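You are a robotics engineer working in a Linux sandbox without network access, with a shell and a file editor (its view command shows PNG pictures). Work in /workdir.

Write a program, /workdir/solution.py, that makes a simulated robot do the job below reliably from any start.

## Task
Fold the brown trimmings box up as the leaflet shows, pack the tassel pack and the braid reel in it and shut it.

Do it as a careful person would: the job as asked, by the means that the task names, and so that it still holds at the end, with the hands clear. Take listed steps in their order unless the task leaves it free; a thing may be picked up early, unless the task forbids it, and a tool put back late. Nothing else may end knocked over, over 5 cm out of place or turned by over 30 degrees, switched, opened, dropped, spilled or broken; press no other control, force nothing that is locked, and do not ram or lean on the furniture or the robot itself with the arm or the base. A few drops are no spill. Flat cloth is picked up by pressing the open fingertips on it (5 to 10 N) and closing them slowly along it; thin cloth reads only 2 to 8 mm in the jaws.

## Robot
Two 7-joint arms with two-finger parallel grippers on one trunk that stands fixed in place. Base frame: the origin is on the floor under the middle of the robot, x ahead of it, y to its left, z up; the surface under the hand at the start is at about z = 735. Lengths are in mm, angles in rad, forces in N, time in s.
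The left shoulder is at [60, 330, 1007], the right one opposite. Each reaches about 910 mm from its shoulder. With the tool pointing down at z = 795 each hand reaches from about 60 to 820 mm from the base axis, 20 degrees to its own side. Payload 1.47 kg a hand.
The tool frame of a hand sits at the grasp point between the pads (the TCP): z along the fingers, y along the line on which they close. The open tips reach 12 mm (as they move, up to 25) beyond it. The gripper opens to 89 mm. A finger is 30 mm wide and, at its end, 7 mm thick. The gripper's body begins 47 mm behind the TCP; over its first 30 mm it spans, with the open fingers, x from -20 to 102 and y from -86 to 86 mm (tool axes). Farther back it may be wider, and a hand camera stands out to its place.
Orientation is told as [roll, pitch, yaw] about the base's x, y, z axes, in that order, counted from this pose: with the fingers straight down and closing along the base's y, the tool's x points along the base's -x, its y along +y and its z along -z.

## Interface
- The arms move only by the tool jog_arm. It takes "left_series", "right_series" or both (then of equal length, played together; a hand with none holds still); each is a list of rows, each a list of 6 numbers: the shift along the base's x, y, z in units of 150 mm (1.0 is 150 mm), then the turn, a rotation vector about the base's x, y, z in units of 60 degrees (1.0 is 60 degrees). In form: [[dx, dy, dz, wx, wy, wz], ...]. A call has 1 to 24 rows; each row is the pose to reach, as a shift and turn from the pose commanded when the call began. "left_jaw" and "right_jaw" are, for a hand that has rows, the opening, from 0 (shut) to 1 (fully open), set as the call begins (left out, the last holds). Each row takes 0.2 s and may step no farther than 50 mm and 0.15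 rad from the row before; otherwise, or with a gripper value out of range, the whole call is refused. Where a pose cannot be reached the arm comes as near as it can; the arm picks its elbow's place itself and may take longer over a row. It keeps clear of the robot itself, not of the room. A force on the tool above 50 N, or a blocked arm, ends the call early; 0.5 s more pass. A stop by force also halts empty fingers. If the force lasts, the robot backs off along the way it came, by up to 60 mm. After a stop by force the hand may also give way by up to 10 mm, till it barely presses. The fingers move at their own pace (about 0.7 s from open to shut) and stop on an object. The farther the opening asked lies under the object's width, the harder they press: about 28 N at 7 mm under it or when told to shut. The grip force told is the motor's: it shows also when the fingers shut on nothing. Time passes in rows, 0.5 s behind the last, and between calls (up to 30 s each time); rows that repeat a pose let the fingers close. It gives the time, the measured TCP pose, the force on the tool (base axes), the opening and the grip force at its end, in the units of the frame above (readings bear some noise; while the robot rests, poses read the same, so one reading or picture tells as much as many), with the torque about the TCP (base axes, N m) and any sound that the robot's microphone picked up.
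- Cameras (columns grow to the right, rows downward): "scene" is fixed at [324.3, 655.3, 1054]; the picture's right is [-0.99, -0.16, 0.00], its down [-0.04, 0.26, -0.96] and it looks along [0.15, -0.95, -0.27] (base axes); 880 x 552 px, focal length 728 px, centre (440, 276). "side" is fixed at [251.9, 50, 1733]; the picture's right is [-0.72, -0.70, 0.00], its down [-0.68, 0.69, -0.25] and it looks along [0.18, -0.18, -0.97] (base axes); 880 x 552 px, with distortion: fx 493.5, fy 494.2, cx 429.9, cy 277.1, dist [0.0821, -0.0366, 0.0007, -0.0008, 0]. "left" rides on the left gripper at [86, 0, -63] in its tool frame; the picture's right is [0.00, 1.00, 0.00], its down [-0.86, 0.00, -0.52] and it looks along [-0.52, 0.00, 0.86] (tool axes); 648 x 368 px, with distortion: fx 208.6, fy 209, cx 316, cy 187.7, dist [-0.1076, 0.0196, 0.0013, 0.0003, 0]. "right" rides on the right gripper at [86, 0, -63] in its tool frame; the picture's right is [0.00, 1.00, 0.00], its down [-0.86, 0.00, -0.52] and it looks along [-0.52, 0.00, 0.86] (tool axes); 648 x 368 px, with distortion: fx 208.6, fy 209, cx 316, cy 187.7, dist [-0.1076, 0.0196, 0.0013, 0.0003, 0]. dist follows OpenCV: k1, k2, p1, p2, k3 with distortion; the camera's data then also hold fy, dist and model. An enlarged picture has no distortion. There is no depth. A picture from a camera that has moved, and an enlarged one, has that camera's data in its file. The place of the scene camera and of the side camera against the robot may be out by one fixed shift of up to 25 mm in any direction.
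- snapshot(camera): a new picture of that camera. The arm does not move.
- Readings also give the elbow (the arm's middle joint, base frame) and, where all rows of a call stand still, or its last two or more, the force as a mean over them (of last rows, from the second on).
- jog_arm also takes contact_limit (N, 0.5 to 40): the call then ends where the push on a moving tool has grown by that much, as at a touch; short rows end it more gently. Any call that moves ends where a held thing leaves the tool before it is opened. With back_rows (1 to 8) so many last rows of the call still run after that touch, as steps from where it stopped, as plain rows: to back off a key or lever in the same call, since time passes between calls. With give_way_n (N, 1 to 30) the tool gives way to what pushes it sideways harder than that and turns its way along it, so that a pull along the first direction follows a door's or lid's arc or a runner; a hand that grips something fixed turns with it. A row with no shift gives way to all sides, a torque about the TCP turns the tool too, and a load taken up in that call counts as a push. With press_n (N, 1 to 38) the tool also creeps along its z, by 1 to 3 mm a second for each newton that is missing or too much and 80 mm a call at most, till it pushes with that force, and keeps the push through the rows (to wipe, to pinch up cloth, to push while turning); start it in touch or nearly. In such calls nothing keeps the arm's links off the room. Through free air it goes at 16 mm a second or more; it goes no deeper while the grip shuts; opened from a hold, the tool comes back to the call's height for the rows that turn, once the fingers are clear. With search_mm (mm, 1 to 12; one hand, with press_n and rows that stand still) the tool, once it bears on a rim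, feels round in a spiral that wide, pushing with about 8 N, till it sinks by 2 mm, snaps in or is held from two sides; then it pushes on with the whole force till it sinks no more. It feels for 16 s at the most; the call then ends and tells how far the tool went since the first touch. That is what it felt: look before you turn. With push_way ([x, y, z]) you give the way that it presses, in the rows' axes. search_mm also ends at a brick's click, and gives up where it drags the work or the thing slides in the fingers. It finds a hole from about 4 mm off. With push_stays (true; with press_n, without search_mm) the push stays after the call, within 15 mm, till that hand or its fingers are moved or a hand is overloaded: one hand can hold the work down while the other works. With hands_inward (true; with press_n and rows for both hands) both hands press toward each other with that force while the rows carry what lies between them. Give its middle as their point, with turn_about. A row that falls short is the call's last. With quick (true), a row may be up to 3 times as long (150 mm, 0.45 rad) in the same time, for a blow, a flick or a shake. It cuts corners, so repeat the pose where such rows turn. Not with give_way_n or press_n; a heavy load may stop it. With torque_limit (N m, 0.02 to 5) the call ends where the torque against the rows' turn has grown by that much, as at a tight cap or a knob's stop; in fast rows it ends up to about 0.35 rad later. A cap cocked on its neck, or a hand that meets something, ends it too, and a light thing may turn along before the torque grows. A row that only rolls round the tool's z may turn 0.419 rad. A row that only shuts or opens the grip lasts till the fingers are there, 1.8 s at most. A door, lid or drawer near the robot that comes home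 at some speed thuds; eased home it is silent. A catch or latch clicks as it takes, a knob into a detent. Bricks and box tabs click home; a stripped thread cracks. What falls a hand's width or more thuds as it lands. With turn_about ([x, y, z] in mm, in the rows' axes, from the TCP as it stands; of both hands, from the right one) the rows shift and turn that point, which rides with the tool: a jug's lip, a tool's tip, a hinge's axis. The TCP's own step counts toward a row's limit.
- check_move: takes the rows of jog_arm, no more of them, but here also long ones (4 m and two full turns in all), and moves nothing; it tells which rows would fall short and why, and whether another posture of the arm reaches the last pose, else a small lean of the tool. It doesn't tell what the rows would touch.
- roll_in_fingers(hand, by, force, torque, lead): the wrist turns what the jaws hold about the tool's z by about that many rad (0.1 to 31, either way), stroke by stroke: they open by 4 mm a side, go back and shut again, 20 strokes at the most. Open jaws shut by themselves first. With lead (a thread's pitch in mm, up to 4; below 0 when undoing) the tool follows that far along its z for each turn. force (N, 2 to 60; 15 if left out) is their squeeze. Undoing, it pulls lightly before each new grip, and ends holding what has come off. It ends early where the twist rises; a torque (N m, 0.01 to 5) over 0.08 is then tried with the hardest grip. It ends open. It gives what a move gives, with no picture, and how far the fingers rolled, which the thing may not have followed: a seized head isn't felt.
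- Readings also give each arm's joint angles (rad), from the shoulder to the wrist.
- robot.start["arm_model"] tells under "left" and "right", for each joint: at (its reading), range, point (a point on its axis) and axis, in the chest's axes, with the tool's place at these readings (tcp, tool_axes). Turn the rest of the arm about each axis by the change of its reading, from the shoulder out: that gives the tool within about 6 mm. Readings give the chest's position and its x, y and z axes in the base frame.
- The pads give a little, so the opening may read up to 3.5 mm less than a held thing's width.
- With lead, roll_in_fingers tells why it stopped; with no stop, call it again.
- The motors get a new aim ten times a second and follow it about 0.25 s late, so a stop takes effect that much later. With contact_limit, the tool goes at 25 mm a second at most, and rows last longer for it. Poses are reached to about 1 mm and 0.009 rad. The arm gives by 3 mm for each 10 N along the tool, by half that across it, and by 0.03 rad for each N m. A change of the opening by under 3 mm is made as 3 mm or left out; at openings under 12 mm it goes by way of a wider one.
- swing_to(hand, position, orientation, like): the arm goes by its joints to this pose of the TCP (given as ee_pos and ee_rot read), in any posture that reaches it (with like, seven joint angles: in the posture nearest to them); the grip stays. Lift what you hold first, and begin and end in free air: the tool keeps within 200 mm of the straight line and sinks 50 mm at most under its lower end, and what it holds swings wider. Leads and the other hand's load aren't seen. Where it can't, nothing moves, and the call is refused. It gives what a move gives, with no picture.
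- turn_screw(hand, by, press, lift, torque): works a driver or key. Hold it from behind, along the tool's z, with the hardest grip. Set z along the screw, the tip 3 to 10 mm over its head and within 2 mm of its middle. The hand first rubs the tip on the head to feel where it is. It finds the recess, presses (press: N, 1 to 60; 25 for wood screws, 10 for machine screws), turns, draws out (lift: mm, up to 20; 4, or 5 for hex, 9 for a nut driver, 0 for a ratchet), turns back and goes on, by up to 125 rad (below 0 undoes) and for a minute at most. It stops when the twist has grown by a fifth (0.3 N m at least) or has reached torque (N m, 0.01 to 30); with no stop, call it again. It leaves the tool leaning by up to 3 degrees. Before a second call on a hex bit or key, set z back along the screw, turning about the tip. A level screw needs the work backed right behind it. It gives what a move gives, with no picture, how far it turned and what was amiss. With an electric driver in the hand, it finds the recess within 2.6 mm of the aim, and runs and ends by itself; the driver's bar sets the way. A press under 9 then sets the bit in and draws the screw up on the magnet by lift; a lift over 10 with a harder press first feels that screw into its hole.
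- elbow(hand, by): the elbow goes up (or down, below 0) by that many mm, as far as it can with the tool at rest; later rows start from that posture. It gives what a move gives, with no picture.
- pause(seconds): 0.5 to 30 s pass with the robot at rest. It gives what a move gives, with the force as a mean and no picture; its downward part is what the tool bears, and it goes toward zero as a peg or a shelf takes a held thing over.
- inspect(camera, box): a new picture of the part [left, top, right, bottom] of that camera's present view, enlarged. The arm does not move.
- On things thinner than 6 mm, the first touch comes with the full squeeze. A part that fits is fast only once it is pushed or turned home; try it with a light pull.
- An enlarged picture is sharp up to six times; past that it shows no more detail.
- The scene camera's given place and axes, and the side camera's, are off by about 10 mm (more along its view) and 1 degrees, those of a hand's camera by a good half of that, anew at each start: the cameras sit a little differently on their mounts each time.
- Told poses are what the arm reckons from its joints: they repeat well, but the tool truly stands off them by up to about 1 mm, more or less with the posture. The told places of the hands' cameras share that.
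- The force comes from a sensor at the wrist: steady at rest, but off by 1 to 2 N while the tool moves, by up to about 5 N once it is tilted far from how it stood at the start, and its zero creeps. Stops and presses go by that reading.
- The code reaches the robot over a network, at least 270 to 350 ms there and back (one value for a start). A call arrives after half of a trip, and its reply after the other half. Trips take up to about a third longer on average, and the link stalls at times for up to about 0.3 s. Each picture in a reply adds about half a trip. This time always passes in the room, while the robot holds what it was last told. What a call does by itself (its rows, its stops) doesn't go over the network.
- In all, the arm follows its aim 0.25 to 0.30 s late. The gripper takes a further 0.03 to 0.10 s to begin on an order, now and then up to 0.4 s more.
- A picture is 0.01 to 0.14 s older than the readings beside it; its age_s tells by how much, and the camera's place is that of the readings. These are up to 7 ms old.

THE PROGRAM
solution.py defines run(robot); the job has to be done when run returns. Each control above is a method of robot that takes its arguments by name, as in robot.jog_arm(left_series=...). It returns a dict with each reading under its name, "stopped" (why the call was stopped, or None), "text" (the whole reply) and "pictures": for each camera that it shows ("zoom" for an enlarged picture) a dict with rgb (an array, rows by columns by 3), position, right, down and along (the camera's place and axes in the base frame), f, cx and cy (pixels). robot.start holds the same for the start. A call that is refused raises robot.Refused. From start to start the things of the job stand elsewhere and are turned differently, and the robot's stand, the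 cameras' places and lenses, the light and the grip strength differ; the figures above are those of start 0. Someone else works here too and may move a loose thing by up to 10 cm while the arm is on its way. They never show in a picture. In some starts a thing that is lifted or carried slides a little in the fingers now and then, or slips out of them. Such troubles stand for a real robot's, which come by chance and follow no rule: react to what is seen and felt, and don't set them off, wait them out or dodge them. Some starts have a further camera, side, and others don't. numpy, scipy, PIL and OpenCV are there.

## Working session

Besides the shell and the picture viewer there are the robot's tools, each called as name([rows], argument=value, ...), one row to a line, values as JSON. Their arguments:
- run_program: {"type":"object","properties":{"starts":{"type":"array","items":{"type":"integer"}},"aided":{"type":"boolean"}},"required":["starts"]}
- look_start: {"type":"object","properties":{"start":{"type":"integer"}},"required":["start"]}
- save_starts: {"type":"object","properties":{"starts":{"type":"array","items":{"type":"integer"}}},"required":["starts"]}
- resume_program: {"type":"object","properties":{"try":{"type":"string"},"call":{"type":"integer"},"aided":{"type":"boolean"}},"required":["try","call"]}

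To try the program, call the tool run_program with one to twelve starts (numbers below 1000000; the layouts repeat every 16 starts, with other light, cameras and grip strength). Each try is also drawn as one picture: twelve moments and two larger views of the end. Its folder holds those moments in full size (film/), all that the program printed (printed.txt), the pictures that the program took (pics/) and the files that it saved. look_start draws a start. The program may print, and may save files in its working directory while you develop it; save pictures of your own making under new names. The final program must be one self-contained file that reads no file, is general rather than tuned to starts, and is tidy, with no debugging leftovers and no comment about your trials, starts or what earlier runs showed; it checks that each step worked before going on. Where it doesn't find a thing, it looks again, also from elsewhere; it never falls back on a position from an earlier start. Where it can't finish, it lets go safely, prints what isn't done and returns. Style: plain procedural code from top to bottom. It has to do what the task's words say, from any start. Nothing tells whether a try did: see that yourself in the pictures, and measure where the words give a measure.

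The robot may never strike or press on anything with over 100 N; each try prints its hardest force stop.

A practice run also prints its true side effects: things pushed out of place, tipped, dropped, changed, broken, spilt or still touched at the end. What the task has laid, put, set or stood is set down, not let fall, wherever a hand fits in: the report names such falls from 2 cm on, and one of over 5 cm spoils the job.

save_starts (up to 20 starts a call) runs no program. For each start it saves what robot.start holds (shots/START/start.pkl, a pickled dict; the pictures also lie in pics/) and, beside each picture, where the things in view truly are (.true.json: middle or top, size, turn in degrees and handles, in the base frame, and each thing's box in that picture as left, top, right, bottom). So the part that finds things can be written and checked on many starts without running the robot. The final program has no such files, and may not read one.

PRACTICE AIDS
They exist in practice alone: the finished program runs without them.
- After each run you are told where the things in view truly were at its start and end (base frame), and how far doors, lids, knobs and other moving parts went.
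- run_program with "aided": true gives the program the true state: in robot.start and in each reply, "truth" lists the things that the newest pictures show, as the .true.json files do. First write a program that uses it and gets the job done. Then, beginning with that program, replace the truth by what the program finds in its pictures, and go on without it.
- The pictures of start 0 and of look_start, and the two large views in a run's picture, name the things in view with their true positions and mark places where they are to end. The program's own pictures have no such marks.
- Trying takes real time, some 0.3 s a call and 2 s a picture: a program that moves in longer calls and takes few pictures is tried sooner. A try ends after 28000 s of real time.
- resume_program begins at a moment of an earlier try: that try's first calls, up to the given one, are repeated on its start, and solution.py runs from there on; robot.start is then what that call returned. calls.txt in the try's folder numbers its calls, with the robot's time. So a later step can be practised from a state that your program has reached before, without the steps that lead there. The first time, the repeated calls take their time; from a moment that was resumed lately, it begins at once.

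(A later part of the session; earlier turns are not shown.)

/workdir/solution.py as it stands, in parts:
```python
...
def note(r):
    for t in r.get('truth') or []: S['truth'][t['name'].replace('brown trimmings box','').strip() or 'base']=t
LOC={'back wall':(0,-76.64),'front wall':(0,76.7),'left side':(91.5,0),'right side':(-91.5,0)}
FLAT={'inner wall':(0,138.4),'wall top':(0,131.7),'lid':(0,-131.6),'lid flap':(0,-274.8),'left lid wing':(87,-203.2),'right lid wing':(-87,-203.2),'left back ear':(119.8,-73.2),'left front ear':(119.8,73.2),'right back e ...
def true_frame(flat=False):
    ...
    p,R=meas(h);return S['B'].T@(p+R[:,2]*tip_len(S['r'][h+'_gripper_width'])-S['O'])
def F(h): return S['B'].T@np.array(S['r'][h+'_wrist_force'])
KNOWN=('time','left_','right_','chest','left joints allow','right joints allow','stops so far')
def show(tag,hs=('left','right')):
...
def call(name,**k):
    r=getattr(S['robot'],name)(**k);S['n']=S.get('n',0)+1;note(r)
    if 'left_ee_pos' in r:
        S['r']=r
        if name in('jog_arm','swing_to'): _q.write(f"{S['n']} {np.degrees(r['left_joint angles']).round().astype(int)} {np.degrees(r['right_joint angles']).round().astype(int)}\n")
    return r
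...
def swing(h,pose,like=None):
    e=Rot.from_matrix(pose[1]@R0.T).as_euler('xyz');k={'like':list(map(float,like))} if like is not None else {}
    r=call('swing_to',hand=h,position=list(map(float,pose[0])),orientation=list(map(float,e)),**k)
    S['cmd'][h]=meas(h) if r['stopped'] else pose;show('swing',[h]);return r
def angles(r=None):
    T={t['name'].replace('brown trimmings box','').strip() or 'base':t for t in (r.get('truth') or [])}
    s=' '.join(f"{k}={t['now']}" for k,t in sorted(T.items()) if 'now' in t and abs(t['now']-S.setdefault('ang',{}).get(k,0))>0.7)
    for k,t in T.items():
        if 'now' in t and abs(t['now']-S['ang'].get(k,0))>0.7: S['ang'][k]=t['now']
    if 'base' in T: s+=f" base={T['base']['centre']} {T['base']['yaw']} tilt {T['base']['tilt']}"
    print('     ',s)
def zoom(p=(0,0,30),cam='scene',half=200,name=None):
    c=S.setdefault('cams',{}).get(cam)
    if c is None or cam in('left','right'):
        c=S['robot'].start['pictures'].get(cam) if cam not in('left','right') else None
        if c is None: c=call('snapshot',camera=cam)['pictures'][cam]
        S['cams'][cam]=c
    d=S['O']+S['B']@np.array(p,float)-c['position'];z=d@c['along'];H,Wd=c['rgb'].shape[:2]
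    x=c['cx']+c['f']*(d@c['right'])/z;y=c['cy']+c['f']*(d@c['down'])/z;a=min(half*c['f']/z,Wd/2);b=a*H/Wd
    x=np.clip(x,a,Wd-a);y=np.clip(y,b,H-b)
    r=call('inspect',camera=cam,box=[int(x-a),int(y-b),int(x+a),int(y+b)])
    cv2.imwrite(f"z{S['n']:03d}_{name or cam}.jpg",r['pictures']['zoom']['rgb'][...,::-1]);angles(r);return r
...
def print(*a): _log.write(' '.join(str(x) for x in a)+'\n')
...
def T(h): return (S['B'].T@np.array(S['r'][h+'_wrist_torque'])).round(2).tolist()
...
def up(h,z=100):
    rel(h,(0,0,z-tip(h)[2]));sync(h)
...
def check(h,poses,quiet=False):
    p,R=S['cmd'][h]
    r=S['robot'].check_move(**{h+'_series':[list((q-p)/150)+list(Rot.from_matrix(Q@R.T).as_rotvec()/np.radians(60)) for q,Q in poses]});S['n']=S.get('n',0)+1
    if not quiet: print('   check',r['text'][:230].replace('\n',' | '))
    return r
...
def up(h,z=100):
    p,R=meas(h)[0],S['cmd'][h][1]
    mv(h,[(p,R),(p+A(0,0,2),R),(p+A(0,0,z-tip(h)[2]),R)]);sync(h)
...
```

View /workdir/v/a.png

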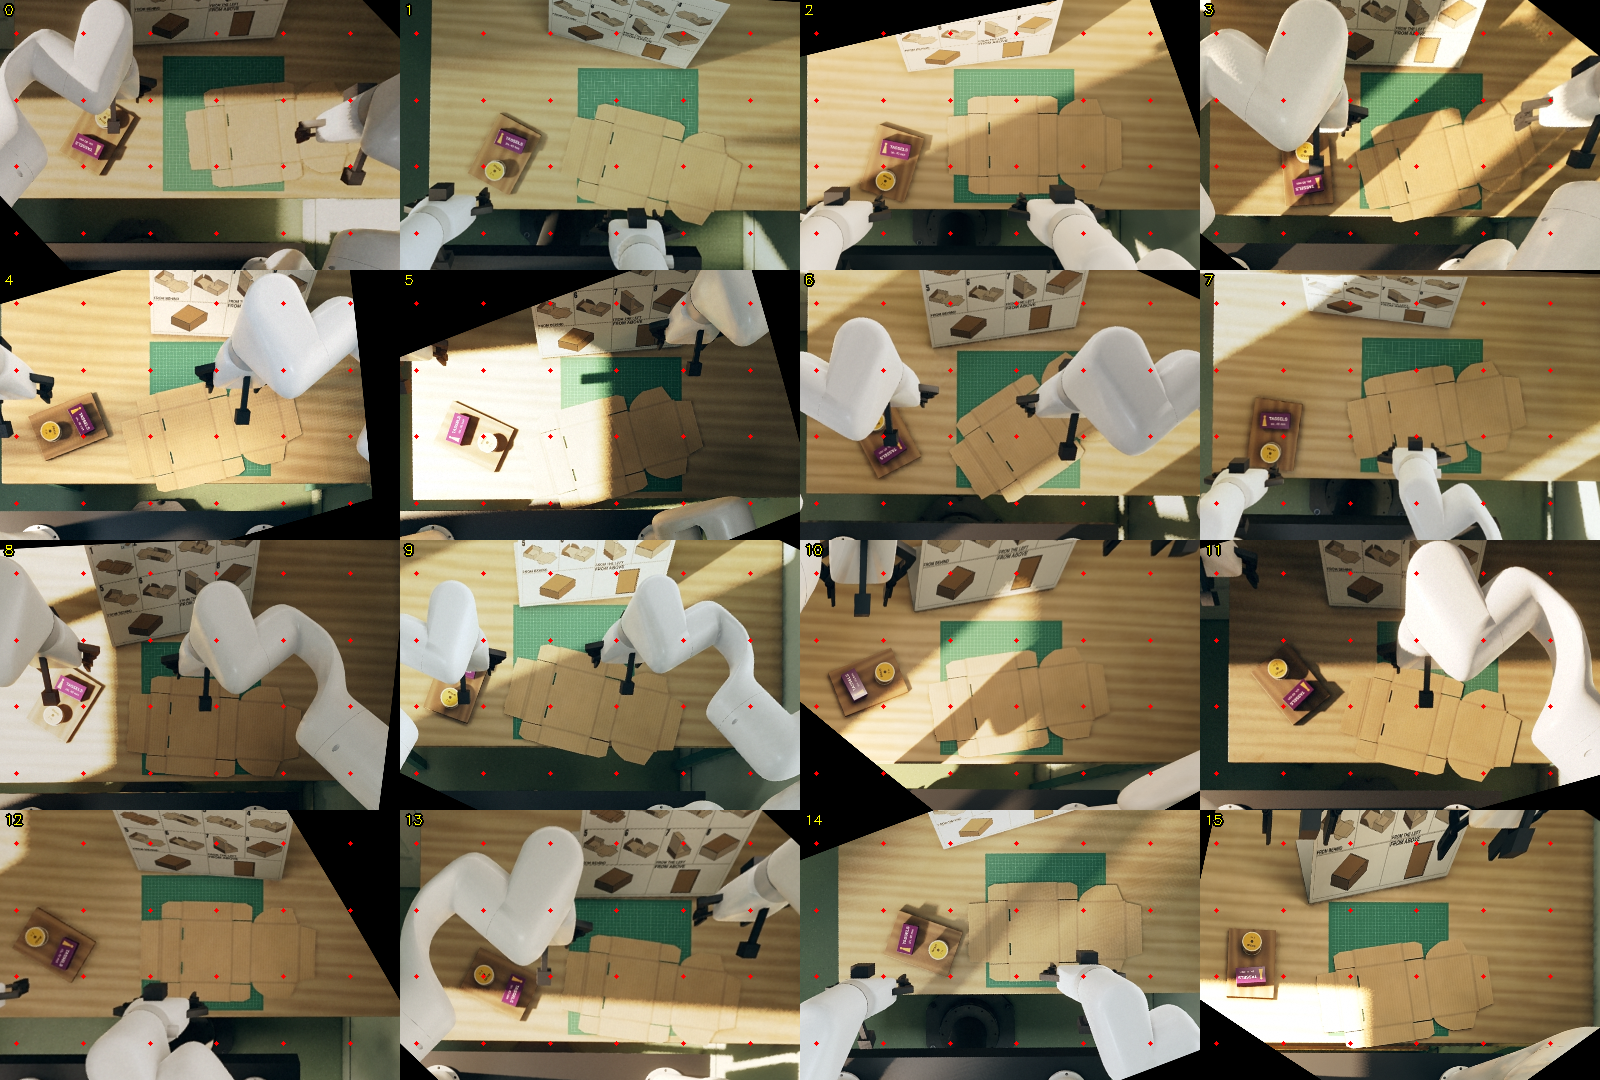

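```bash
mkdir -p /workdir/src && cd /workdir
cat > src/a_head.py <<'EOF'
"""Fold the trimmings box, pack the tassel pack and the braid reel in it, and shut it.

Lengths are in mm and angles in degrees. Places on the box are given in its own frame:
the origin lies on the table under the middle of its floor, u points away from the robot,
v toward the front wall (the robot's left) and z up.
"""
import cv2
import numpy as np
from scipy.optimize import least_squares
from scipy.spatial.transform import Rotation

HANDS = ("left", "right")
TABLE = 735.0
UP = np.array([0.0, 0.0, 1.0])
POINTING_DOWN = np.diag([-1.0, 1.0, -1.0])

state = {}


# ---------------------------------------------------------------- geometry

def vec(*values):
    return np.array(values, float)


def cos_sin(angle):
    return np.cos(np.radians(angle)), np.sin(np.radians(angle))


def turned(axis, angle):
    return Rotation.from_rotvec(np.radians(angle) * vec(*axis)).as_matrix()


def wrist(yaw, to_v=0, to_u=0):
    """The turn of a hand: its yaw, then how far its wrist leans toward +v and toward +u."""
    return turned((0, 1, 0), to_u) @ turned((1, 0, 0), -to_v) @ turned(UP, yaw)


def to_base(points, frame=None):
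    """Points of a frame (x, y, yaw) that lies on the table, by default the box's."""
    x, y, yaw = state["box"] if frame is None else frame
    return np.asarray(points, float) @ turned(UP, yaw).T + (x, y, TABLE)


def to_box(points):
    x, y, yaw = state["box"]
    return (np.asarray(points, float) - (x, y, TABLE)) @ turned(UP, yaw)


def tip_length(opening):
    """How far the fingertips reach beyond the TCP."""
    return np.sqrt(55 ** 2 - (opening / 2 - 9) ** 2) - 29.9


def aim(point, turn, flank=0, opening=0, frame=None):
    """The TCP pose that puts the fingertips, or a flank of theirs along the tool's x, at a point."""
    frame = state["box"] if frame is None else frame
    axes = turned(UP, frame[2]) @ turn @ POINTING_DOWN
    return to_base(point, frame) - axes @ (flank, 0, tip_length(opening)), axes


EOF
cat > src/b_motion.py <<'EOF'
# ---------------------------------------------------------------- moving the arms

def call(control, **arguments):
    reply = getattr(state["robot"], control)(**arguments)
    if "left_ee_pos" in reply:
        state["reading"] = reply
    return reply


def measured(hand):
    reading = state["reading"]
    axes = Rotation.from_euler("xyz", reading[hand + "_ee_rot"]).as_matrix() @ POINTING_DOWN
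    return vec(*reading[hand + "_ee_pos"]), axes


def opening_of(hand):
    return state["reading"][hand + "_gripper_width"]


def fingertip(hand):
    position, axes = measured(hand)
    return position + axes[:, 2] * tip_length(opening_of(hand))


def forward(hand, joints):
    """The TCP pose at these joint angles, with a point on each joint's axis and that axis."""
    model = state["arms"][hand]
    turn, shift, points, axes = np.eye(3), state["chest"], [], []
    for axis, point, change in zip(model["axis"], model["point"], np.subtract(joints, model["at"])):
        points.append(turn @ point + shift)
        axes.append(turn @ axis)
        step = turned(axis, np.degrees(change))
        shift = shift + turn @ (point - step @ point)
        turn = turn @ step
    return turn @ model["tcp"] + shift, turn @ np.transpose(model["tool_axes"]), np.array(points), np.array(axes)


def posture(hand, pose):
    """Joint angles for a pose, elbow up and well inside the joints' ranges; None if there are none."""
    model = state["arms"][hand]
    low, high = np.transpose(model["range"])
    way = pose[0] - model["point"][0]
    bearing = np.arctan2(way[1], way[0])
    roll = (np.arctan2(-pose[1][1, 0], -pose[1][0, 0]) - bearing) % (2 * np.pi) - np.pi
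    mirror = 1 if hand == "left" else -1
    rolls = [roll] if abs(roll) < 1.9 else [roll, roll - np.sign(roll) * 2 * np.pi]
    free = [0, 1, 3, 4, 5, 6]
    best, best_margin = None, 0.0
    for swivel in (0.0, 0.3, -0.3, 0.6, -0.6):
        for roll in rolls:
            joints = vec(-mirror * bearing, 0, swivel, 1.6, 0, 1.2, mirror * roll)
            for _ in range(30):
                position, axes, points, hinges = forward(hand, joints)
                miss = np.r_[(pose[0] - position) / 300, Rotation.from_matrix(pose[1] @ axes.T).as_rotvec()]
                if np.linalg.norm(miss) < 1e-3:
                    margin = np.minimum(joints - low, high - joints).min() - 0.2 * abs(swivel)
                    if margin > best_margin:
                        best, best_margin = joints, margin
                    break
                slope = np.r_[np.cross(hinges, position - points).T / 300, hinges.T][:, free]
                step = np.linalg.solve(slope.T @ slope + 1e-3 * np.eye(6), slope.T @ miss)
                joints[free] += step * min(1, 0.4 / abs(step).max())
        if best_margin > 0.4:
            break
    return best


def give(hand, force):
    """How far the tool yields to a force, from the springiness of the joints and of the hand."""
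    position, axes, points, hinges = forward(hand, state["reading"][hand + "_joint angles"])
    levers = np.cross(hinges, position + 20 * axes[:, 2] - points).T
    stiffness = vec(1.5, 1.5, 1, 1, 1, 0.8, 0.8) * 1e6
    return (levers / stiffness) @ levers.T @ force + 0.15 * (force + axes[:, 2] * (force @ axes[:, 2]))


def rows_along(paths, step):
    """Cut the hands' paths into rows that are short enough and keep in step with each other."""
    rows = {hand: [state["told"][hand]] for hand in paths}
    for index in range(max(len(path) for path in paths.values())):
        legs = {}
        for hand, path in paths.items():
            (start, start_axes), (end, end_axes) = rows[hand][-1], path[min(index, len(path) - 1)]
            legs[hand] = start, start_axes, end - start, Rotation.from_matrix(end_axes @ start_axes.T).as_rotvec()
        count = int(max(max(np.linalg.norm(leg[2]) / step, np.linalg.norm(leg[3]) / 0.14) for leg in legs.values())) + 1
        for hand, (start, start_axes, shift, turn) in legs.items():
            for part in np.arange(1, count + 1) / count:
                rows[hand].append((start + part * shift, Rotation.from_rotvec(part * turn).as_matrix() @ start_axes))
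    return {hand: poses[1:] for hand, poses in rows.items()}


def move(paths, step=40, wait=0, opening=None, **options):
    """Take hands through lists of poses. Only a touch that was asked for may end this early."""
    rows = {hand: poses + poses[-1:] * wait for hand, poses in rows_along(paths, step).items()}
    for first in range(0, max(len(poses) for poses in rows.values()), 24):
        arguments = dict(options)
        for hand, poses in rows.items():
            start, start_axes = state["told"][hand]
            arguments[hand + "_series"] = [
                np.r_[(position - start) / 150, Rotation.from_matrix(axes @ start_axes.T).as_rotvec() * 3 / np.pi].tolist()
                for position, axes in poses[first:first + 24]]
            if opening is not None and first == 0:
                arguments[hand + "_jaw"] = min(opening / 89, 1.0)
        reply = call("jog_arm", **arguments)
        short = "out of reach" in reply["text"]
        for hand, poses in rows.items():
            state["told"][hand] = poses[first:first + 24][-1]
            if reply["stopped"] or short:
                state["told"][hand] = measured(hand)
            elif "press_n" in options:
                yielded = give(hand, vec(*reply[hand + "_wrist_force"]))
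                state["told"][hand] = measured(hand)[0] - yielded, state["told"][hand][1]
        if short:
            raise RuntimeError("a pose was out of reach")
        if reply["stopped"] and "contact_limit" not in options:
            raise RuntimeError(f"a move was stopped: {reply['stopped']}")
        if reply["stopped"]:
            break
    return reply


def go(hand, *poses, **options):
    return move({hand: list(poses) or [state["told"][hand]]}, **options)


def take_bearings(hand):
    """In free air the hand is where it was told to be: drop what error the bookkeeping has gathered."""
    (position, axes), (told, told_axes) = measured(hand), state["told"][hand]
    state["told"][hand] = (position if np.linalg.norm(position - told) > 1.2 else told,
                           axes if Rotation.from_matrix(axes @ told_axes.T).magnitude() > 0.008 else told_axes)


def insist(hand, pose):
    """Make up for what the arm yields under a load."""
    for _ in range(3):
        miss = pose[0] - measured(hand)[0]
        if np.linalg.norm(miss) < 1.2 or np.linalg.norm(state["reading"][hand + "_wrist_force"]) > 25:
            return
        go(hand, (state["told"][hand][0] + miss, pose[1]))


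def press(hand, force, way, wait=4, **options):
    way = turned(UP, state["box"][2]) @ way
    return go(hand, wait=wait, press_n=force, push_way=(way / np.linalg.norm(way)).tolist(), **options)


def bear_down(hand, force, wait=5):
    """Press straight down and keep it up. Creeping along the way that the arm yields leaves no side force."""
    way = give(hand, -force * UP)
    way /= np.linalg.norm(way)
    return go(hand, wait=wait, press_n=float(-force * way[2]), push_way=way.tolist(), push_stays=True)


def rise(hands, height=100):
    """Take the load off the hands, then lift their fingertips straight up to a height over the table."""
    paths = {}
    for hand in hands:
        position, axes = measured(hand)[0], state["told"][hand][1]
        lift = max(TABLE + height - fingertip(hand)[2], 2)
        paths[hand] = [(position + UP * part, axes) for part in (0, 2, lift)]
    move(paths)
    for hand in hands:
        take_bearings(hand)


def swing(hand, pose):
    """Go to a pose in free air, by the joints if the wrist has far to turn or the posture has drifted."""
    joints = posture(hand, pose)
    if joints is None:
        raise RuntimeError("a pose was out of reach")
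    if abs(joints - state["reading"][hand + "_joint angles"]).max() > 0.3:
        orientation = Rotation.from_matrix(pose[1] @ POINTING_DOWN).as_euler("xyz")
        reply = call("swing_to", hand=hand, position=pose[0].tolist(), orientation=orientation.tolist(),
                     like=joints.tolist())
        state["told"][hand] = measured(hand) if reply["stopped"] else pose
        if reply["stopped"]:
            raise RuntimeError(f"a move was stopped: {reply['stopped']}")
    elif not (np.allclose(pose[0], state["told"][hand][0]) and np.allclose(pose[1], state["told"][hand][1])):
        go(hand, pose)


def travel(poses, opening=None):
    """Bring the hands through free air to poses that lie well apart; large turns are made once they are there."""
    paths = {}
    for hand, (position, axes) in poses.items():
        present = state["told"][hand][1]
        near = Rotation.from_matrix(axes @ present.T).magnitude() < 0.7
        paths[hand] = [(position, axes if near else present)]
    move(paths, step=48, opening=opening)
    for hand, pose in poses.items():
        swing(hand, pose)
        take_bearings(hand)


EOF
cat > src/d_steps.py <<'EOF'
# ---------------------------------------------------------------- folding

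LEFT_LEANING = wrist(180, to_v=30)
RIGHT_LEANING = wrist(180, to_v=-30)
RIGHT_FAR = wrist(0, to_v=-30)      # keeps the hand's camera away from the leaflet
LEFT_ACROSS = wrist(270, to_u=-8)
RIGHT_ACROSS = wrist(90)


def stand_by(left_turn, right_turn, middle=0, apart=110, height=160):
    """Hold the shut hands over a part of the box, one on either side of it, and look."""
    travel({"left": aim((0, middle + apart, height), left_turn),
            "right": aim((0, middle - apart, height), right_turn)}, opening=0)
    look()


def hold_down(hand, spot, turn, force=30, height=3):
    """Pin the card with one hand so that the other can push on it."""
    go(hand, aim((*spot, height + 60), turn), aim((*spot, height + 4), turn))
    bear_down(hand, force)


def panel_frame(hinge, out, turn, flank):
    """A function that puts a flank of the fingers so far out from a crease and so high over the table."""
    return lambda distance, height: aim((*(vec(*hinge) + distance * vec(*out)), height), turn, flank)


def lift_edge(hand, at, out, length, force, start, end):
    """Press the fingers' flank on the cut edge of a lying panel and carry the edge up round its crease."""
    out = vec(*out, 0)
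    take_bearings(hand)
    go(hand, at(length + 5, 4))
    press(hand, 3, -UP, wait=3)
    press(hand, force, -out - 0.25 * UP, wait=7)
    way = turned(UP, state["box"][2]) @ out
    off = (measured(hand)[0] - at(length * cos_sin(start)[0], 0)[0]) @ way
    if abs(off) > 9:
        raise RuntimeError("the edge of a panel was not where it was seen")
    state["box"] = state["box"] + off * way
    position, axes = state["told"][hand]
    arc = [length * (way * c + UP * s) for c, s in zip(*cos_sin(np.linspace(start, end, 13)))]
    go(hand, *[(position + point - arc[0], axes) for point in arc[1:]])


def fold_panel(name, hand, turn, flank, hinge, out, length, bend):
    """Raise a panel and bend it so far past its place that it springs back to it."""
    at = panel_frame(hinge, out, turn, flank)
    angle = max(state["angles"][name], 0)
    if angle < 22:
        go(hand, at(length + 5, 40))
        lift_edge(hand, at, out, length, 12, angle, 55)
    go(hand, at(length + 5, 0.76 * length), at(length + 5, 0.2 * length))
    take_bearings(hand)

    def behind(angle):
        c, s = cos_sin(angle)
        if angle <= 90:
            return at(length * c + 1.4, length * s - 13)
        return at((length - 13) * c + 1.4 * s, (length - 13) * s + 1.4 * (1 - c) + 5 * abs(turn[2, 1]))

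    go(hand, *[behind(angle) for angle in np.linspace(27, bend, 17)])
    insist(hand, behind(bend))
    call("pause", seconds=8)
    go(hand, *[behind(angle) for angle in np.linspace(bend, 0.45 * bend, 6)])
    rise(HANDS)


def fold_crosswise(name, sign, crease, length, middle, bend):
    """Fold a side or a wing: the far one with the right hand, the near one with the left."""
    hand, holder = ("right", "left") if sign > 0 else ("left", "right")
    turns = {"left": LEFT_LEANING, "right": RIGHT_FAR if sign > 0 else RIGHT_LEANING}
    places = {"left": middle + 11, "right": middle - 11}
    move({hand: [aim((sign * (crease + length + 20), places[hand], 100), turns[hand])],
          holder: [aim((-10 * sign, places[holder], 100), turns[holder])]})
    hold_down(holder, (-10 * sign, places[holder]), turns[holder])
    fold_panel(name, hand, turns[hand], 15, (sign * crease, places[hand]), (sign, 0), length, bend)


def fold_side(name, more):
    fold_crosswise(name, 1 if "far" in name else -1, 91.5, 55.3, 0, 150 + more)


def fold_wing(name, more):
    fold_crosswise(name, 1 if "far" in name else -1, 87, 47.8, -216, 155 + more)


def fold_flap(name, more):
    move({"right": [aim((0, -343, 100), RIGHT_ACROSS)], "left": [aim((0, -175, 100), LEFT_LEANING)]})
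    hold_down("left", (0, -175), LEFT_LEANING)
    fold_panel(name, "right", RIGHT_ACROSS, -15, (0, -274.8), (0, -1), 48.2, 95 + more)


def ear_turns(name):
    if "front" in name:
        return wrist(270, to_v=15, to_u=-10), RIGHT_LEANING
    return LEFT_LEANING, wrist(90, to_v=-15, to_u=10)


def fold_ear(name, more):
    """Sweep an ear round its upright crease, far enough for it to stay across the end of the floor."""
    side, end = (1 if "far" in name else -1), (1 if "front" in name else -1)
    hand, holder = ("left", "right") if end > 0 else ("right", "left")
    turns = dict(zip(HANDS, ear_turns(name)))
    corners = vec(*[(x * a, y * b, z) for x, y, z in ((15, 5, 0), (15, 7, 25), (8, 14, 25))
                    for a in (-1, 1) for b in (-1, 1)]) @ turns[hand].T

    def behind(angle, height=24):
        c, s = cos_sin(angle)
        along, normal = vec(-side * s, end * c, 0), vec(side * c, end * s, 0)
        reach = np.interp(angle, (60, 140), (42, 34))
        point = vec(side * 91.5, end * 73.2, height) + reach * along + (1.4 - (corners @ normal).min()) * normal
        return aim(point, turns[hand])

    start, bend = np.clip(state["angles"][name], -10, 60) - 25, 138 + more
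    move({hand: [behind(start, 100)], holder: [aim((0, -45 * end, 100), turns[holder])]})
    hold_down(holder, (0, -45 * end), turns[holder])
    go(hand, *[behind(angle) for angle in np.linspace(start, bend, 16)])
    call("pause", seconds=5)
    go(hand, *[behind(angle) for angle in np.linspace(bend, 60, 6)])
    rise(HANDS)


def fold_front(name, more):
    """Raise the front wall, roll its inner half over the ears and press its tabs into the slots."""
    at = panel_frame((0, 76.7), (0, 1), LEFT_ACROSS, -15)
    move({"left": [at(120, 110)], "right": [aim((0, -35, 100), RIGHT_LEANING)]})
    hold_down("right", (0, -35), RIGHT_LEANING)
    if state["angles"]["front wall"] < 8:
        go("left", at(120, 40))
        lift_edge("left", at, (0, 1), 115.1, 8, 0, 45)
    go("left", at(122, 75), at(122, 12))
    take_bearings("left")

    def rolling(angle):
        c, s = cos_sin(angle)
        flank = 15 * np.clip((180 - angle) / 25, -1, 1)
        return aim((0, 73.35 + 42 * c + 4.75 * s + flank, 55 + 42 * s - 4.75 * c), LEFT_ACROSS)

    go("left", *[at(115 * c + 1.4, 115 * s - 18) for c, s in zip(*cos_sin(np.linspace(18, 90, 12)))])
    for first, last in ((90, 180), (180, 205), (205, 230), (230, 274)):
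        go("left", *[rolling(angle) for angle in np.linspace(first, last, 8)])
    go("left", aim((0, 54.5, 7), LEFT_ACROSS))
    bear_down("left", 25)
    rise(["right"], 110)
    turn = wrist(180, to_v=-40, to_u=20)
    go("right", aim((65, -35, 110), turn), aim((65, 72, 85), turn), aim((65, 72, 68), turn))
    for force in (16, 32):
        press("right", force, -UP, wait=8)
    rise(["right"])
    go("right", aim((65, -60, 120), turn))
    rise(["left"], 18)
    go("left", aim((0, 35, 18), LEFT_ACROSS), aim((0, 35, 110), LEFT_ACROSS))


def behind_lid(angle, lap, u=0):
    """The right hand's flank behind the end of the lid, which stands at an angle about the back crease."""
    c, s = cos_sin(angle)
    return aim((u, -78 - 199 * c, 199 * s - lap), RIGHT_ACROSS, -15)


def on_lid(slope, distance, turn, u=0):
    """The right hand's flank on the lid, which rises at a slope from the top of the upright back wall."""
    c, s = cos_sin(slope)
    return aim((u, -76.6 + distance * c - 1.4 * s, 56.4 + distance * s + 1.4 * c), turn, -15)


def fold_back(name, more):
    """Raise the back wall, by the lid, until it meets the ears."""
    at = panel_frame((0, -76.6), (0, -1), RIGHT_ACROSS, -15)
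    holding = wrist(270, to_v=12)
    move({"left": [aim((0, 25, 110), holding)], "right": [at(240, 160)]})
    hold_down("left", (0, 25), holding)
    if state["angles"][name] < 9:
        go("right", at(240, 5), at(205, 5))
        lift_edge("right", at, (0, -1), 199.6, 7, 0, 55)
        go("right", *[behind_lid(angle, 6) for angle in np.linspace(50, 30, 4)])
    go("right", at(228, 60), at(228, 22))
    take_bearings("right")
    go("right", *[behind_lid(angle, 18) for angle in np.linspace(12, 90, 12)],
       on_lid(80, 127, RIGHT_ACROSS), on_lid(72, 131, RIGHT_ACROSS))
    go("right", on_lid(80, 127, RIGHT_ACROSS), *[behind_lid(angle, 18) for angle in np.linspace(90, 40, 8)], at(195, 110))
    rise(HANDS, 150)


def shift_box(goal):
    """Take the box by its upright far side and slide it to a place (x, y, yaw)."""
    start = state["box"]
    grip = (91.5, 0, 22)
    travel({"left": aim((-40, 170, 160), LEFT_LEANING, frame=(goal[0], max(goal[1], start[1]), 0)),
            "right": aim((91.5, -40, 130), RIGHT_ACROSS)})
    go("right", aim((91.5, 0, 80), RIGHT_ACROSS), opening=50, wait=2)
    go("right", aim(grip, RIGHT_ACROSS), step=20)
    go("right", opening=0)
    if opening_of("right") < 8:
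        go("right", *[aim(grip, RIGHT_ACROSS, frame=start + part * (goal - start)) for part in np.linspace(0, 1, 6)], step=15)
        state["box"] = goal
    go("right", opening=40)
    rise(["right"], 130)


# ---------------------------------------------------------------- packing and shutting

def pack(name):
    """Pick a thing up with the left hand and set it down on the floor of the box."""
    width, height, place, yaw = {"tassel pack": (45, 16, (0, -33), 180), "braid reel": (56, 17, (0, 27), 270)}[name]
    x, y, top, heading = state["things"][name]
    heading = (heading + 90) % 180 - 90 if name == "tassel pack" else 0
    travel({"left": aim((0, 0, 130), wrist(yaw), frame=(x, y, heading))}, opening=89)
    find_things()
    x, y, top, seen = state["things"][name]
    if name == "tassel pack":
        heading += (seen - heading + 90) % 180 - 90

    def over(lift):
        return aim((0, 0, top - height + 3 + lift), wrist(yaw), opening=width, frame=(x, y, heading))

    go("left", over(40), opening=width + 28)
    find_things()
    go("left", over(0), contact_limit=6)
    go("left", opening=width - 8)
    go("left", over(85), step=20)
    go("left", aim((*place, 95), wrist(yaw), opening=width), step=30)
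    go("left", aim((*place, 22), wrist(yaw), opening=width), step=20)
    go("left", aim((*place, 3), wrist(yaw), opening=width), step=3, contact_limit=4)
    go("left", opening=width + 10)
    rise(["left"], 130)


def shut_lid(name, more):
    """Swing the lid over, wings inside, then curl its flap in behind the front wall and press the lid down."""
    holding, tucking = wrist(270, to_u=-40), wrist(270, to_v=10)

    def on_flap(slope, curl, sag):
        (c, s), (a, b) = cos_sin(slope), cos_sin(slope - curl)
        return aim((0, -76.6 - sag + 143.2 * c + 28 * a - 1.4 * b, 56.4 + 143.2 * s + 28 * b + 1.4 * a), tucking, -15)

    move({"left": [aim((-80, 80, 125), holding)], "right": [aim((-20, -290, 160), RIGHT_ACROSS)]})
    hold_down("left", (-80, 80), holding, force=20, height=62)
    go("right", aim((-20, -290, 100), RIGHT_ACROSS),
       *[behind_lid(angle, np.interp(angle, (60, 90), (18, 42)), -20) for angle in np.linspace(38, 90, 8)],
       *[on_lid(slope, np.interp(slope, (33, 90), (104, 100)), wrist(90, to_v=np.interp(slope, (60, 90), (-20, 0))), -20)
         for slope in np.linspace(80, 33, 8)])
    rise(["left"], 70)
    go("left", aim((-90, 150, 90), holding), aim((0, 150, 150), tucking), on_flap(35, 45, 0))
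    go("left", on_flap(31, 66, 0), step=5)
    go("right", on_lid(45, 103, wrist(90, to_v=-20), -20),
       *[aim(point, RIGHT_ACROSS) for point in ((0, -105, 120), (0, -105, 10), (0, -94.5, 10))])
    go("left", *[on_flap(*stage) for stage in ((28, 82, 5), (25, 92, 6), (22, 98, 5), (17, 98, 4), (13.5, 97, 3))], step=5)
    go("left", *[aim(point, tucking) for point in ((0, 95, 60), (0, 95, 115), (0, 40, 115))], step=20)
    go("left", aim((0, 40, 57), tucking), step=10)
    call("pause", seconds=8)
    go("right", aim((0, -112, 10), RIGHT_ACROSS))
    rise(HANDS, 150)


# ---------------------------------------------------------------- the job

def make_room(front):
    """Square the box up where both hands reach all of it, with `front` mm left free toward the board."""
    x, y, yaw = state["box"]
    goal_x = state["work_x"]
    goal_y = min(max(y, 395 - np.sqrt(660 ** 2 - (goal_x - 70) ** 2)), state["board_edge"] - front)
    if abs(x - goal_x) > 10 or abs(y - goal_y) > 15 or abs(yaw) > 3:
        shift_box(vec(goal_x, goal_y, 0))


def run(robot):
    state.update(robot=robot, reading=robot.start, arms=robot.start["arm_model"], chest=vec(*robot.start["chest position"]))
    state["told"] = {hand: measured(hand) for hand in HANDS}
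    survey()
    for step in STEPS:
        step()


def survey():
    spots = {"left": (450, 130, 270), "right": (450, -260, 270)}
    travel({hand: aim(spots[hand], wrist(180), frame=(0, 0, 0)) for hand in HANDS})
    look()
    find_things()
    (ax, ay, *_), (bx, by, *_) = state["things"].values()
    along = vec(ax - bx, ay - by) / np.hypot(ax - bx, ay - by)
    state["board_edge"] = (ay + by) / 2 - 100 * abs(along[1]) - 70 * abs(along[0])
    state["work_x"] = state["box"][0] + np.interp(state["box"][0], (340, 530), (30, 0))
    stand_by(LEFT_ACROSS, RIGHT_ACROSS, -40, 130, 200)


def step(name, action, *view):
    stand_by(*view)
    action(name, 0)


OPEN_VIEW = (wrist(270), RIGHT_ACROSS, -100, 190, 170)
STEPS = [
    lambda: step("far side", fold_side, LEFT_LEANING, RIGHT_FAR),
    lambda: (stand_by(LEFT_LEANING, RIGHT_FAR), make_room(245)),
    lambda: step("near side", fold_side, LEFT_LEANING, RIGHT_LEANING),
    *[lambda n=n: step(n, fold_ear, *ear_turns(n)) for n in ("far back ear", "near back ear", "far front ear", "near front ear")],
    lambda: step("front wall", fold_front, LEFT_ACROSS, RIGHT_LEANING),
    lambda: (stand_by(LEFT_LEANING, RIGHT_LEANING), make_room(95)),
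    lambda: step("near wing", fold_wing, LEFT_LEANING, RIGHT_LEANING, -180),
    lambda: step("far wing", fold_wing, LEFT_LEANING, RIGHT_FAR, -180),
    lambda: step("flap", fold_flap, LEFT_LEANING, RIGHT_ACROSS, -180),
    lambda: step("back wall", fold_back, *OPEN_VIEW),
    lambda: (stand_by(*OPEN_VIEW), pack("tassel pack")),
    lambda: (stand_by(*OPEN_VIEW), pack("braid reel")),
    lambda: step("lid", shut_lid, *OPEN_VIEW),
    lambda: stand_by(LEFT_LEANING, RIGHT_LEANING),
]
EOF
cat > src/dev_log.py <<'EOF'


# ================================================================ DEV: logging and dataset
import pickle, time as _time, traceback
_log = open('log.txt', 'w', buffering=1); D = {'n': 0, 'truth': {}, 'fresh': {}, 't0': _time.time(), 'ang': {}}
def log(*a): _log.write(' '.join(str(x) for x in a) + '\n')
def tname(n):
    n = n.replace('brown trimmings box', '').strip() or 'base'
    return n.replace('left', 'far').replace('right', 'near').replace('lid wing', 'wing').replace('lid flap', 'flap')
KNOWN = ('time', 'left_', 'right_', 'chest', 'left joints allow', 'right joints allow', 'stops so far')
_call = call
def call(control, **k):
    who = [f.name for f in traceback.extract_stack()[:-1] if f.name not in ('move', 'go', '<lambda>', 'call', '<listcomp>', '<dictcomp>')][-2:]
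    try: r = _call(control, **k)
    except Exception as e:
        log('REFUSED', control, who, str(e)[:300]); raise
    D['n'] += 1
    for t in r.get('truth') or []:
        if control in ('snapshot', 'inspect'): D['truth'][tname(t['name'])] = D['fresh'][tname(t['name'])] = t
    if control in ('snapshot', 'inspect'):
        c = dict(list(r['pictures'].values())[0]); c['rgb'] = cv2.imencode('.png', c['rgb'])[1]
        pickle.dump(dict(cam=k['camera'], pic=c, truth={tname(t['name']): t for t in r.get('truth') or []}, who=who, stage=D.get('stage'),
                         hands={h: (*measured(h), opening_of(h)) for h in HANDS}, box=state.get('box'), angles=dict(state.get('angles', {}))), open(f"p{D['n']:03d}.pkl", 'wb'))
    elif control != 'check_move':
        s = f"[{D['n']}] {r['time']:.0f}s {'/'.join(who)}{'' if control == 'jog_arm' else ' ' + control}:"
        for h in HANDS:
            B = turned(UP, state['box'][2]) if 'box' in state else np.eye(3); F = vec(*r[h + '_wrist_force']) @ B
            if h + '_series' in k or k.get('hand') == h or np.linalg.norm(F) > 3:
                p = to_box(fingertip(h)) if 'box' in state else fingertip(h)
                q = np.array(r[h + '_joint angles']); lo, hi = np.transpose(state['arms'][h]['range']); m = np.minimum(q - lo, hi - q)
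                s += f" {h[0].upper()}{p.round(1).tolist()} F{F.round(0).astype(int).tolist()}" + (f" w{opening_of(h)}" if opening_of(h) > .5 else '') + (f" LIM q{m.argmin() + 1}={np.degrees(q[m.argmin()]):.0f}" if m.min() < .12 else '')
        log(s.replace(', ', ','), ' | '.join(l[:160] for l in r['text'].split('\n') if not l.startswith(KNOWN)))
    return r
LOC = {'back wall': (0, -76.64), 'front wall': (0, 76.7), 'far side': (91.5, 0), 'near side': (-91.5, 0)}
def true_frame(T):
    a = [LOC[k] for k in LOC if k in T]; b = [T[k]['pivot'][:2] for k in LOC if k in T]
    if 'base' in T: a.append((0, 0)); b.append(T['base']['centre'][:2])
    if len(a) < 3: return None
    a = np.array(a); b = np.array(b); a0 = a - a.mean(0); b0 = b - b.mean(0)
    th = np.degrees(np.arctan2((a0[:, 0] * b0[:, 1] - a0[:, 1] * b0[:, 0]).sum(), (a0 * b0).sum()))
    return vec(*(b.mean(0) - turned(UP, th)[:2, :2] @ a.mean(0)), th)
def zoom(p=(0, 0, 30), cam='scene', half=200):
    c = D['cams'].get(cam) or D['cams']['scene']; cam = cam if cam in D['cams'] else 'scene'
    d = to_base(p) - c['position']; z = d @ c['along']; H, W = c['rgb'].shape[:2]
    x = c['cx'] + c['f'] * (d @ c['right']) / z; y = c['cy'] + c['f'] * (d @ c['down']) / z; a = min(half * c['f'] / z, W / 2); b = a * H / W
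    x = np.clip(x, a, W - a); y = np.clip(y, b, H - b)
    r = _call('inspect', camera=cam, box=[int(x - a), int(y - b), int(x + a), int(y + b)]); D['n'] += 1
    for t in r.get('truth') or []: D['truth'][tname(t['name'])] = D['fresh'][tname(t['name'])] = t
    cv2.imwrite(f"z{D['n']:03d}.jpg", r['pictures']['zoom']['rgb'][..., ::-1])
def changed():
    s = ''
    for k, t in sorted(D['fresh'].items()):
        if 'now' in t and abs(t['now'] - D['ang'].get(k, 0)) > 1: s += f" {k}={t['now']}"; D['ang'][k] = t['now']
    return s
_run = run
def run(robot):
    D['cams'] = robot.start.get('pictures') or {}
    if 'scene' not in D['cams']: D['cams'] = robot.snapshot(camera='scene')['pictures']
    for t in robot.start.get('truth') or []: D['truth'][tname(t['name'])] = t
    try: _run(robot)
    except Exception as e:
        log('EXC', traceback.format_exc()[-900:]); zoom()
    log('real seconds', round(_time.time() - D['t0']))
EOF
cat > src/dev_truth.py <<'EOF'
def look():
    D['fresh'] = {}
    for h in HANDS: call('snapshot', camera=h)
    if true_frame(D['fresh']) is None or len([1 for t in D['fresh'].values() if 'now' in t]) < 13: call('snapshot', camera='scene')
    f = true_frame(D['fresh'])
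    if f is not None: state['box'] = f
    state.setdefault('angles', {}).update({k: t['now'] for k, t in D['truth'].items() if 'now' in t})
    log('   LOOK', state['box'].round(1), changed())
def find_things():
    call('snapshot', camera='left')
    state['things'] = {k: (*D['truth'][k]['centre'][:2], D['truth'][k]['foot_top_z'][1] - TABLE, D['truth'][k]['yaw']) for k in ('tassel pack', 'braid reel')}
    log('   THINGS', state['things'])
EOF
cat > build.sh <<'EOF'
# sh build.sh [dev parts...]
cd /workdir/src; cat a_head.py b_motion.py $(ls c_*.py 2>/dev/null) d_steps.py "$@" > ../solution.py; cd ..; python3 -c "import solution"
EOF
sh build.sh dev_log.py dev_truth.py && python3 - <<'EOF'
import pickle,solution as s,numpy as np,time
st=pickle.load(open('shots/9/start.pkl','rb'));print(st.keys())
s.state.update(arms=st['arm_model'],chest=s.vec(*st['chest position']),reading=st,box=s.vec(429,-73,-14))
for h,p,R in(('left',(0,110,160),s.LEFT_LEANING),('left',(0,110,160),s.LEFT_ACROSS),('right',(0,-110,160),s.RIGHT_FAR),('right',(70,-11,30),s.RIGHT_FAR),('right',(0,-110,160),s.RIGHT_ACROSS),('right',(0,-110,160),s.RIGHT_LEANING)):
    t=time.time();q=s.posture(h,s.aim(p,R));print(h,None if q is None else np.degrees(q).round(),round(time.time()-t,3))
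for n in range(16):
    st=pickle.load(open(f'shots/{n}/start.pkl','rb'));print(st['chest position'],end=' ')
EOF
```

```text
dict_keys(['stopped', 'text', 'time', 'left_ee_pos', 'left_ee_rot', 'left_wrist_force', 'left_wrist_torque', 'left_gripper_width', 'left_grip_force', 'left_joint angles', 'left_elbow', 'right_ee_pos', 'right_ee_rot', 'right_wrist_force', 'right_wrist_torque', 'right_gripper_width', 'right_grip_force', 'right_joint angles', 'right_elbow', 'chest position', 'chest axes', 'pictures', 'arm_model'])
left [ 25.   4.   0. 125.  39.  52. -14.] 0.003
left [ 38.   2.   0. 125.  -5.  46. 117.] 0.003
right [-27. -28.  34. 152.  56.  56. 164.] 0.016
right [ 22.  16.   0. 134.  67.  26. 156.] 0.02
right [ 24. -15.   0. 141.   0.  54. 128.] 0.003
right [ 10. -24.   0. 154.  41.  44.  -5.] 0.002
[-0.1, -0.2, 1007.2] [-0.0, -0.0, 1007.0] [0.1, -0.0, 1006.8] [-0.2, 0.0, 1007.0] [0.0, 0.0, 1006.9] [0.1, -0.0, 1006.9] [-0.0, -0.1, 1007.2] [0.0, -0.1, 1006.9] [0.1, -0.0, 1006.9] [0.0, -0.1, 1007.1] [0.2, -0.0, 1006.9] [-0.0, 0.0, 1007.2] [-0.1, 0.0, 1006.9] [0.1, 0.0, 1007.0] [0.2, 0.0, 1006.9] [-0.1, 0.1, 1007.1] 
```

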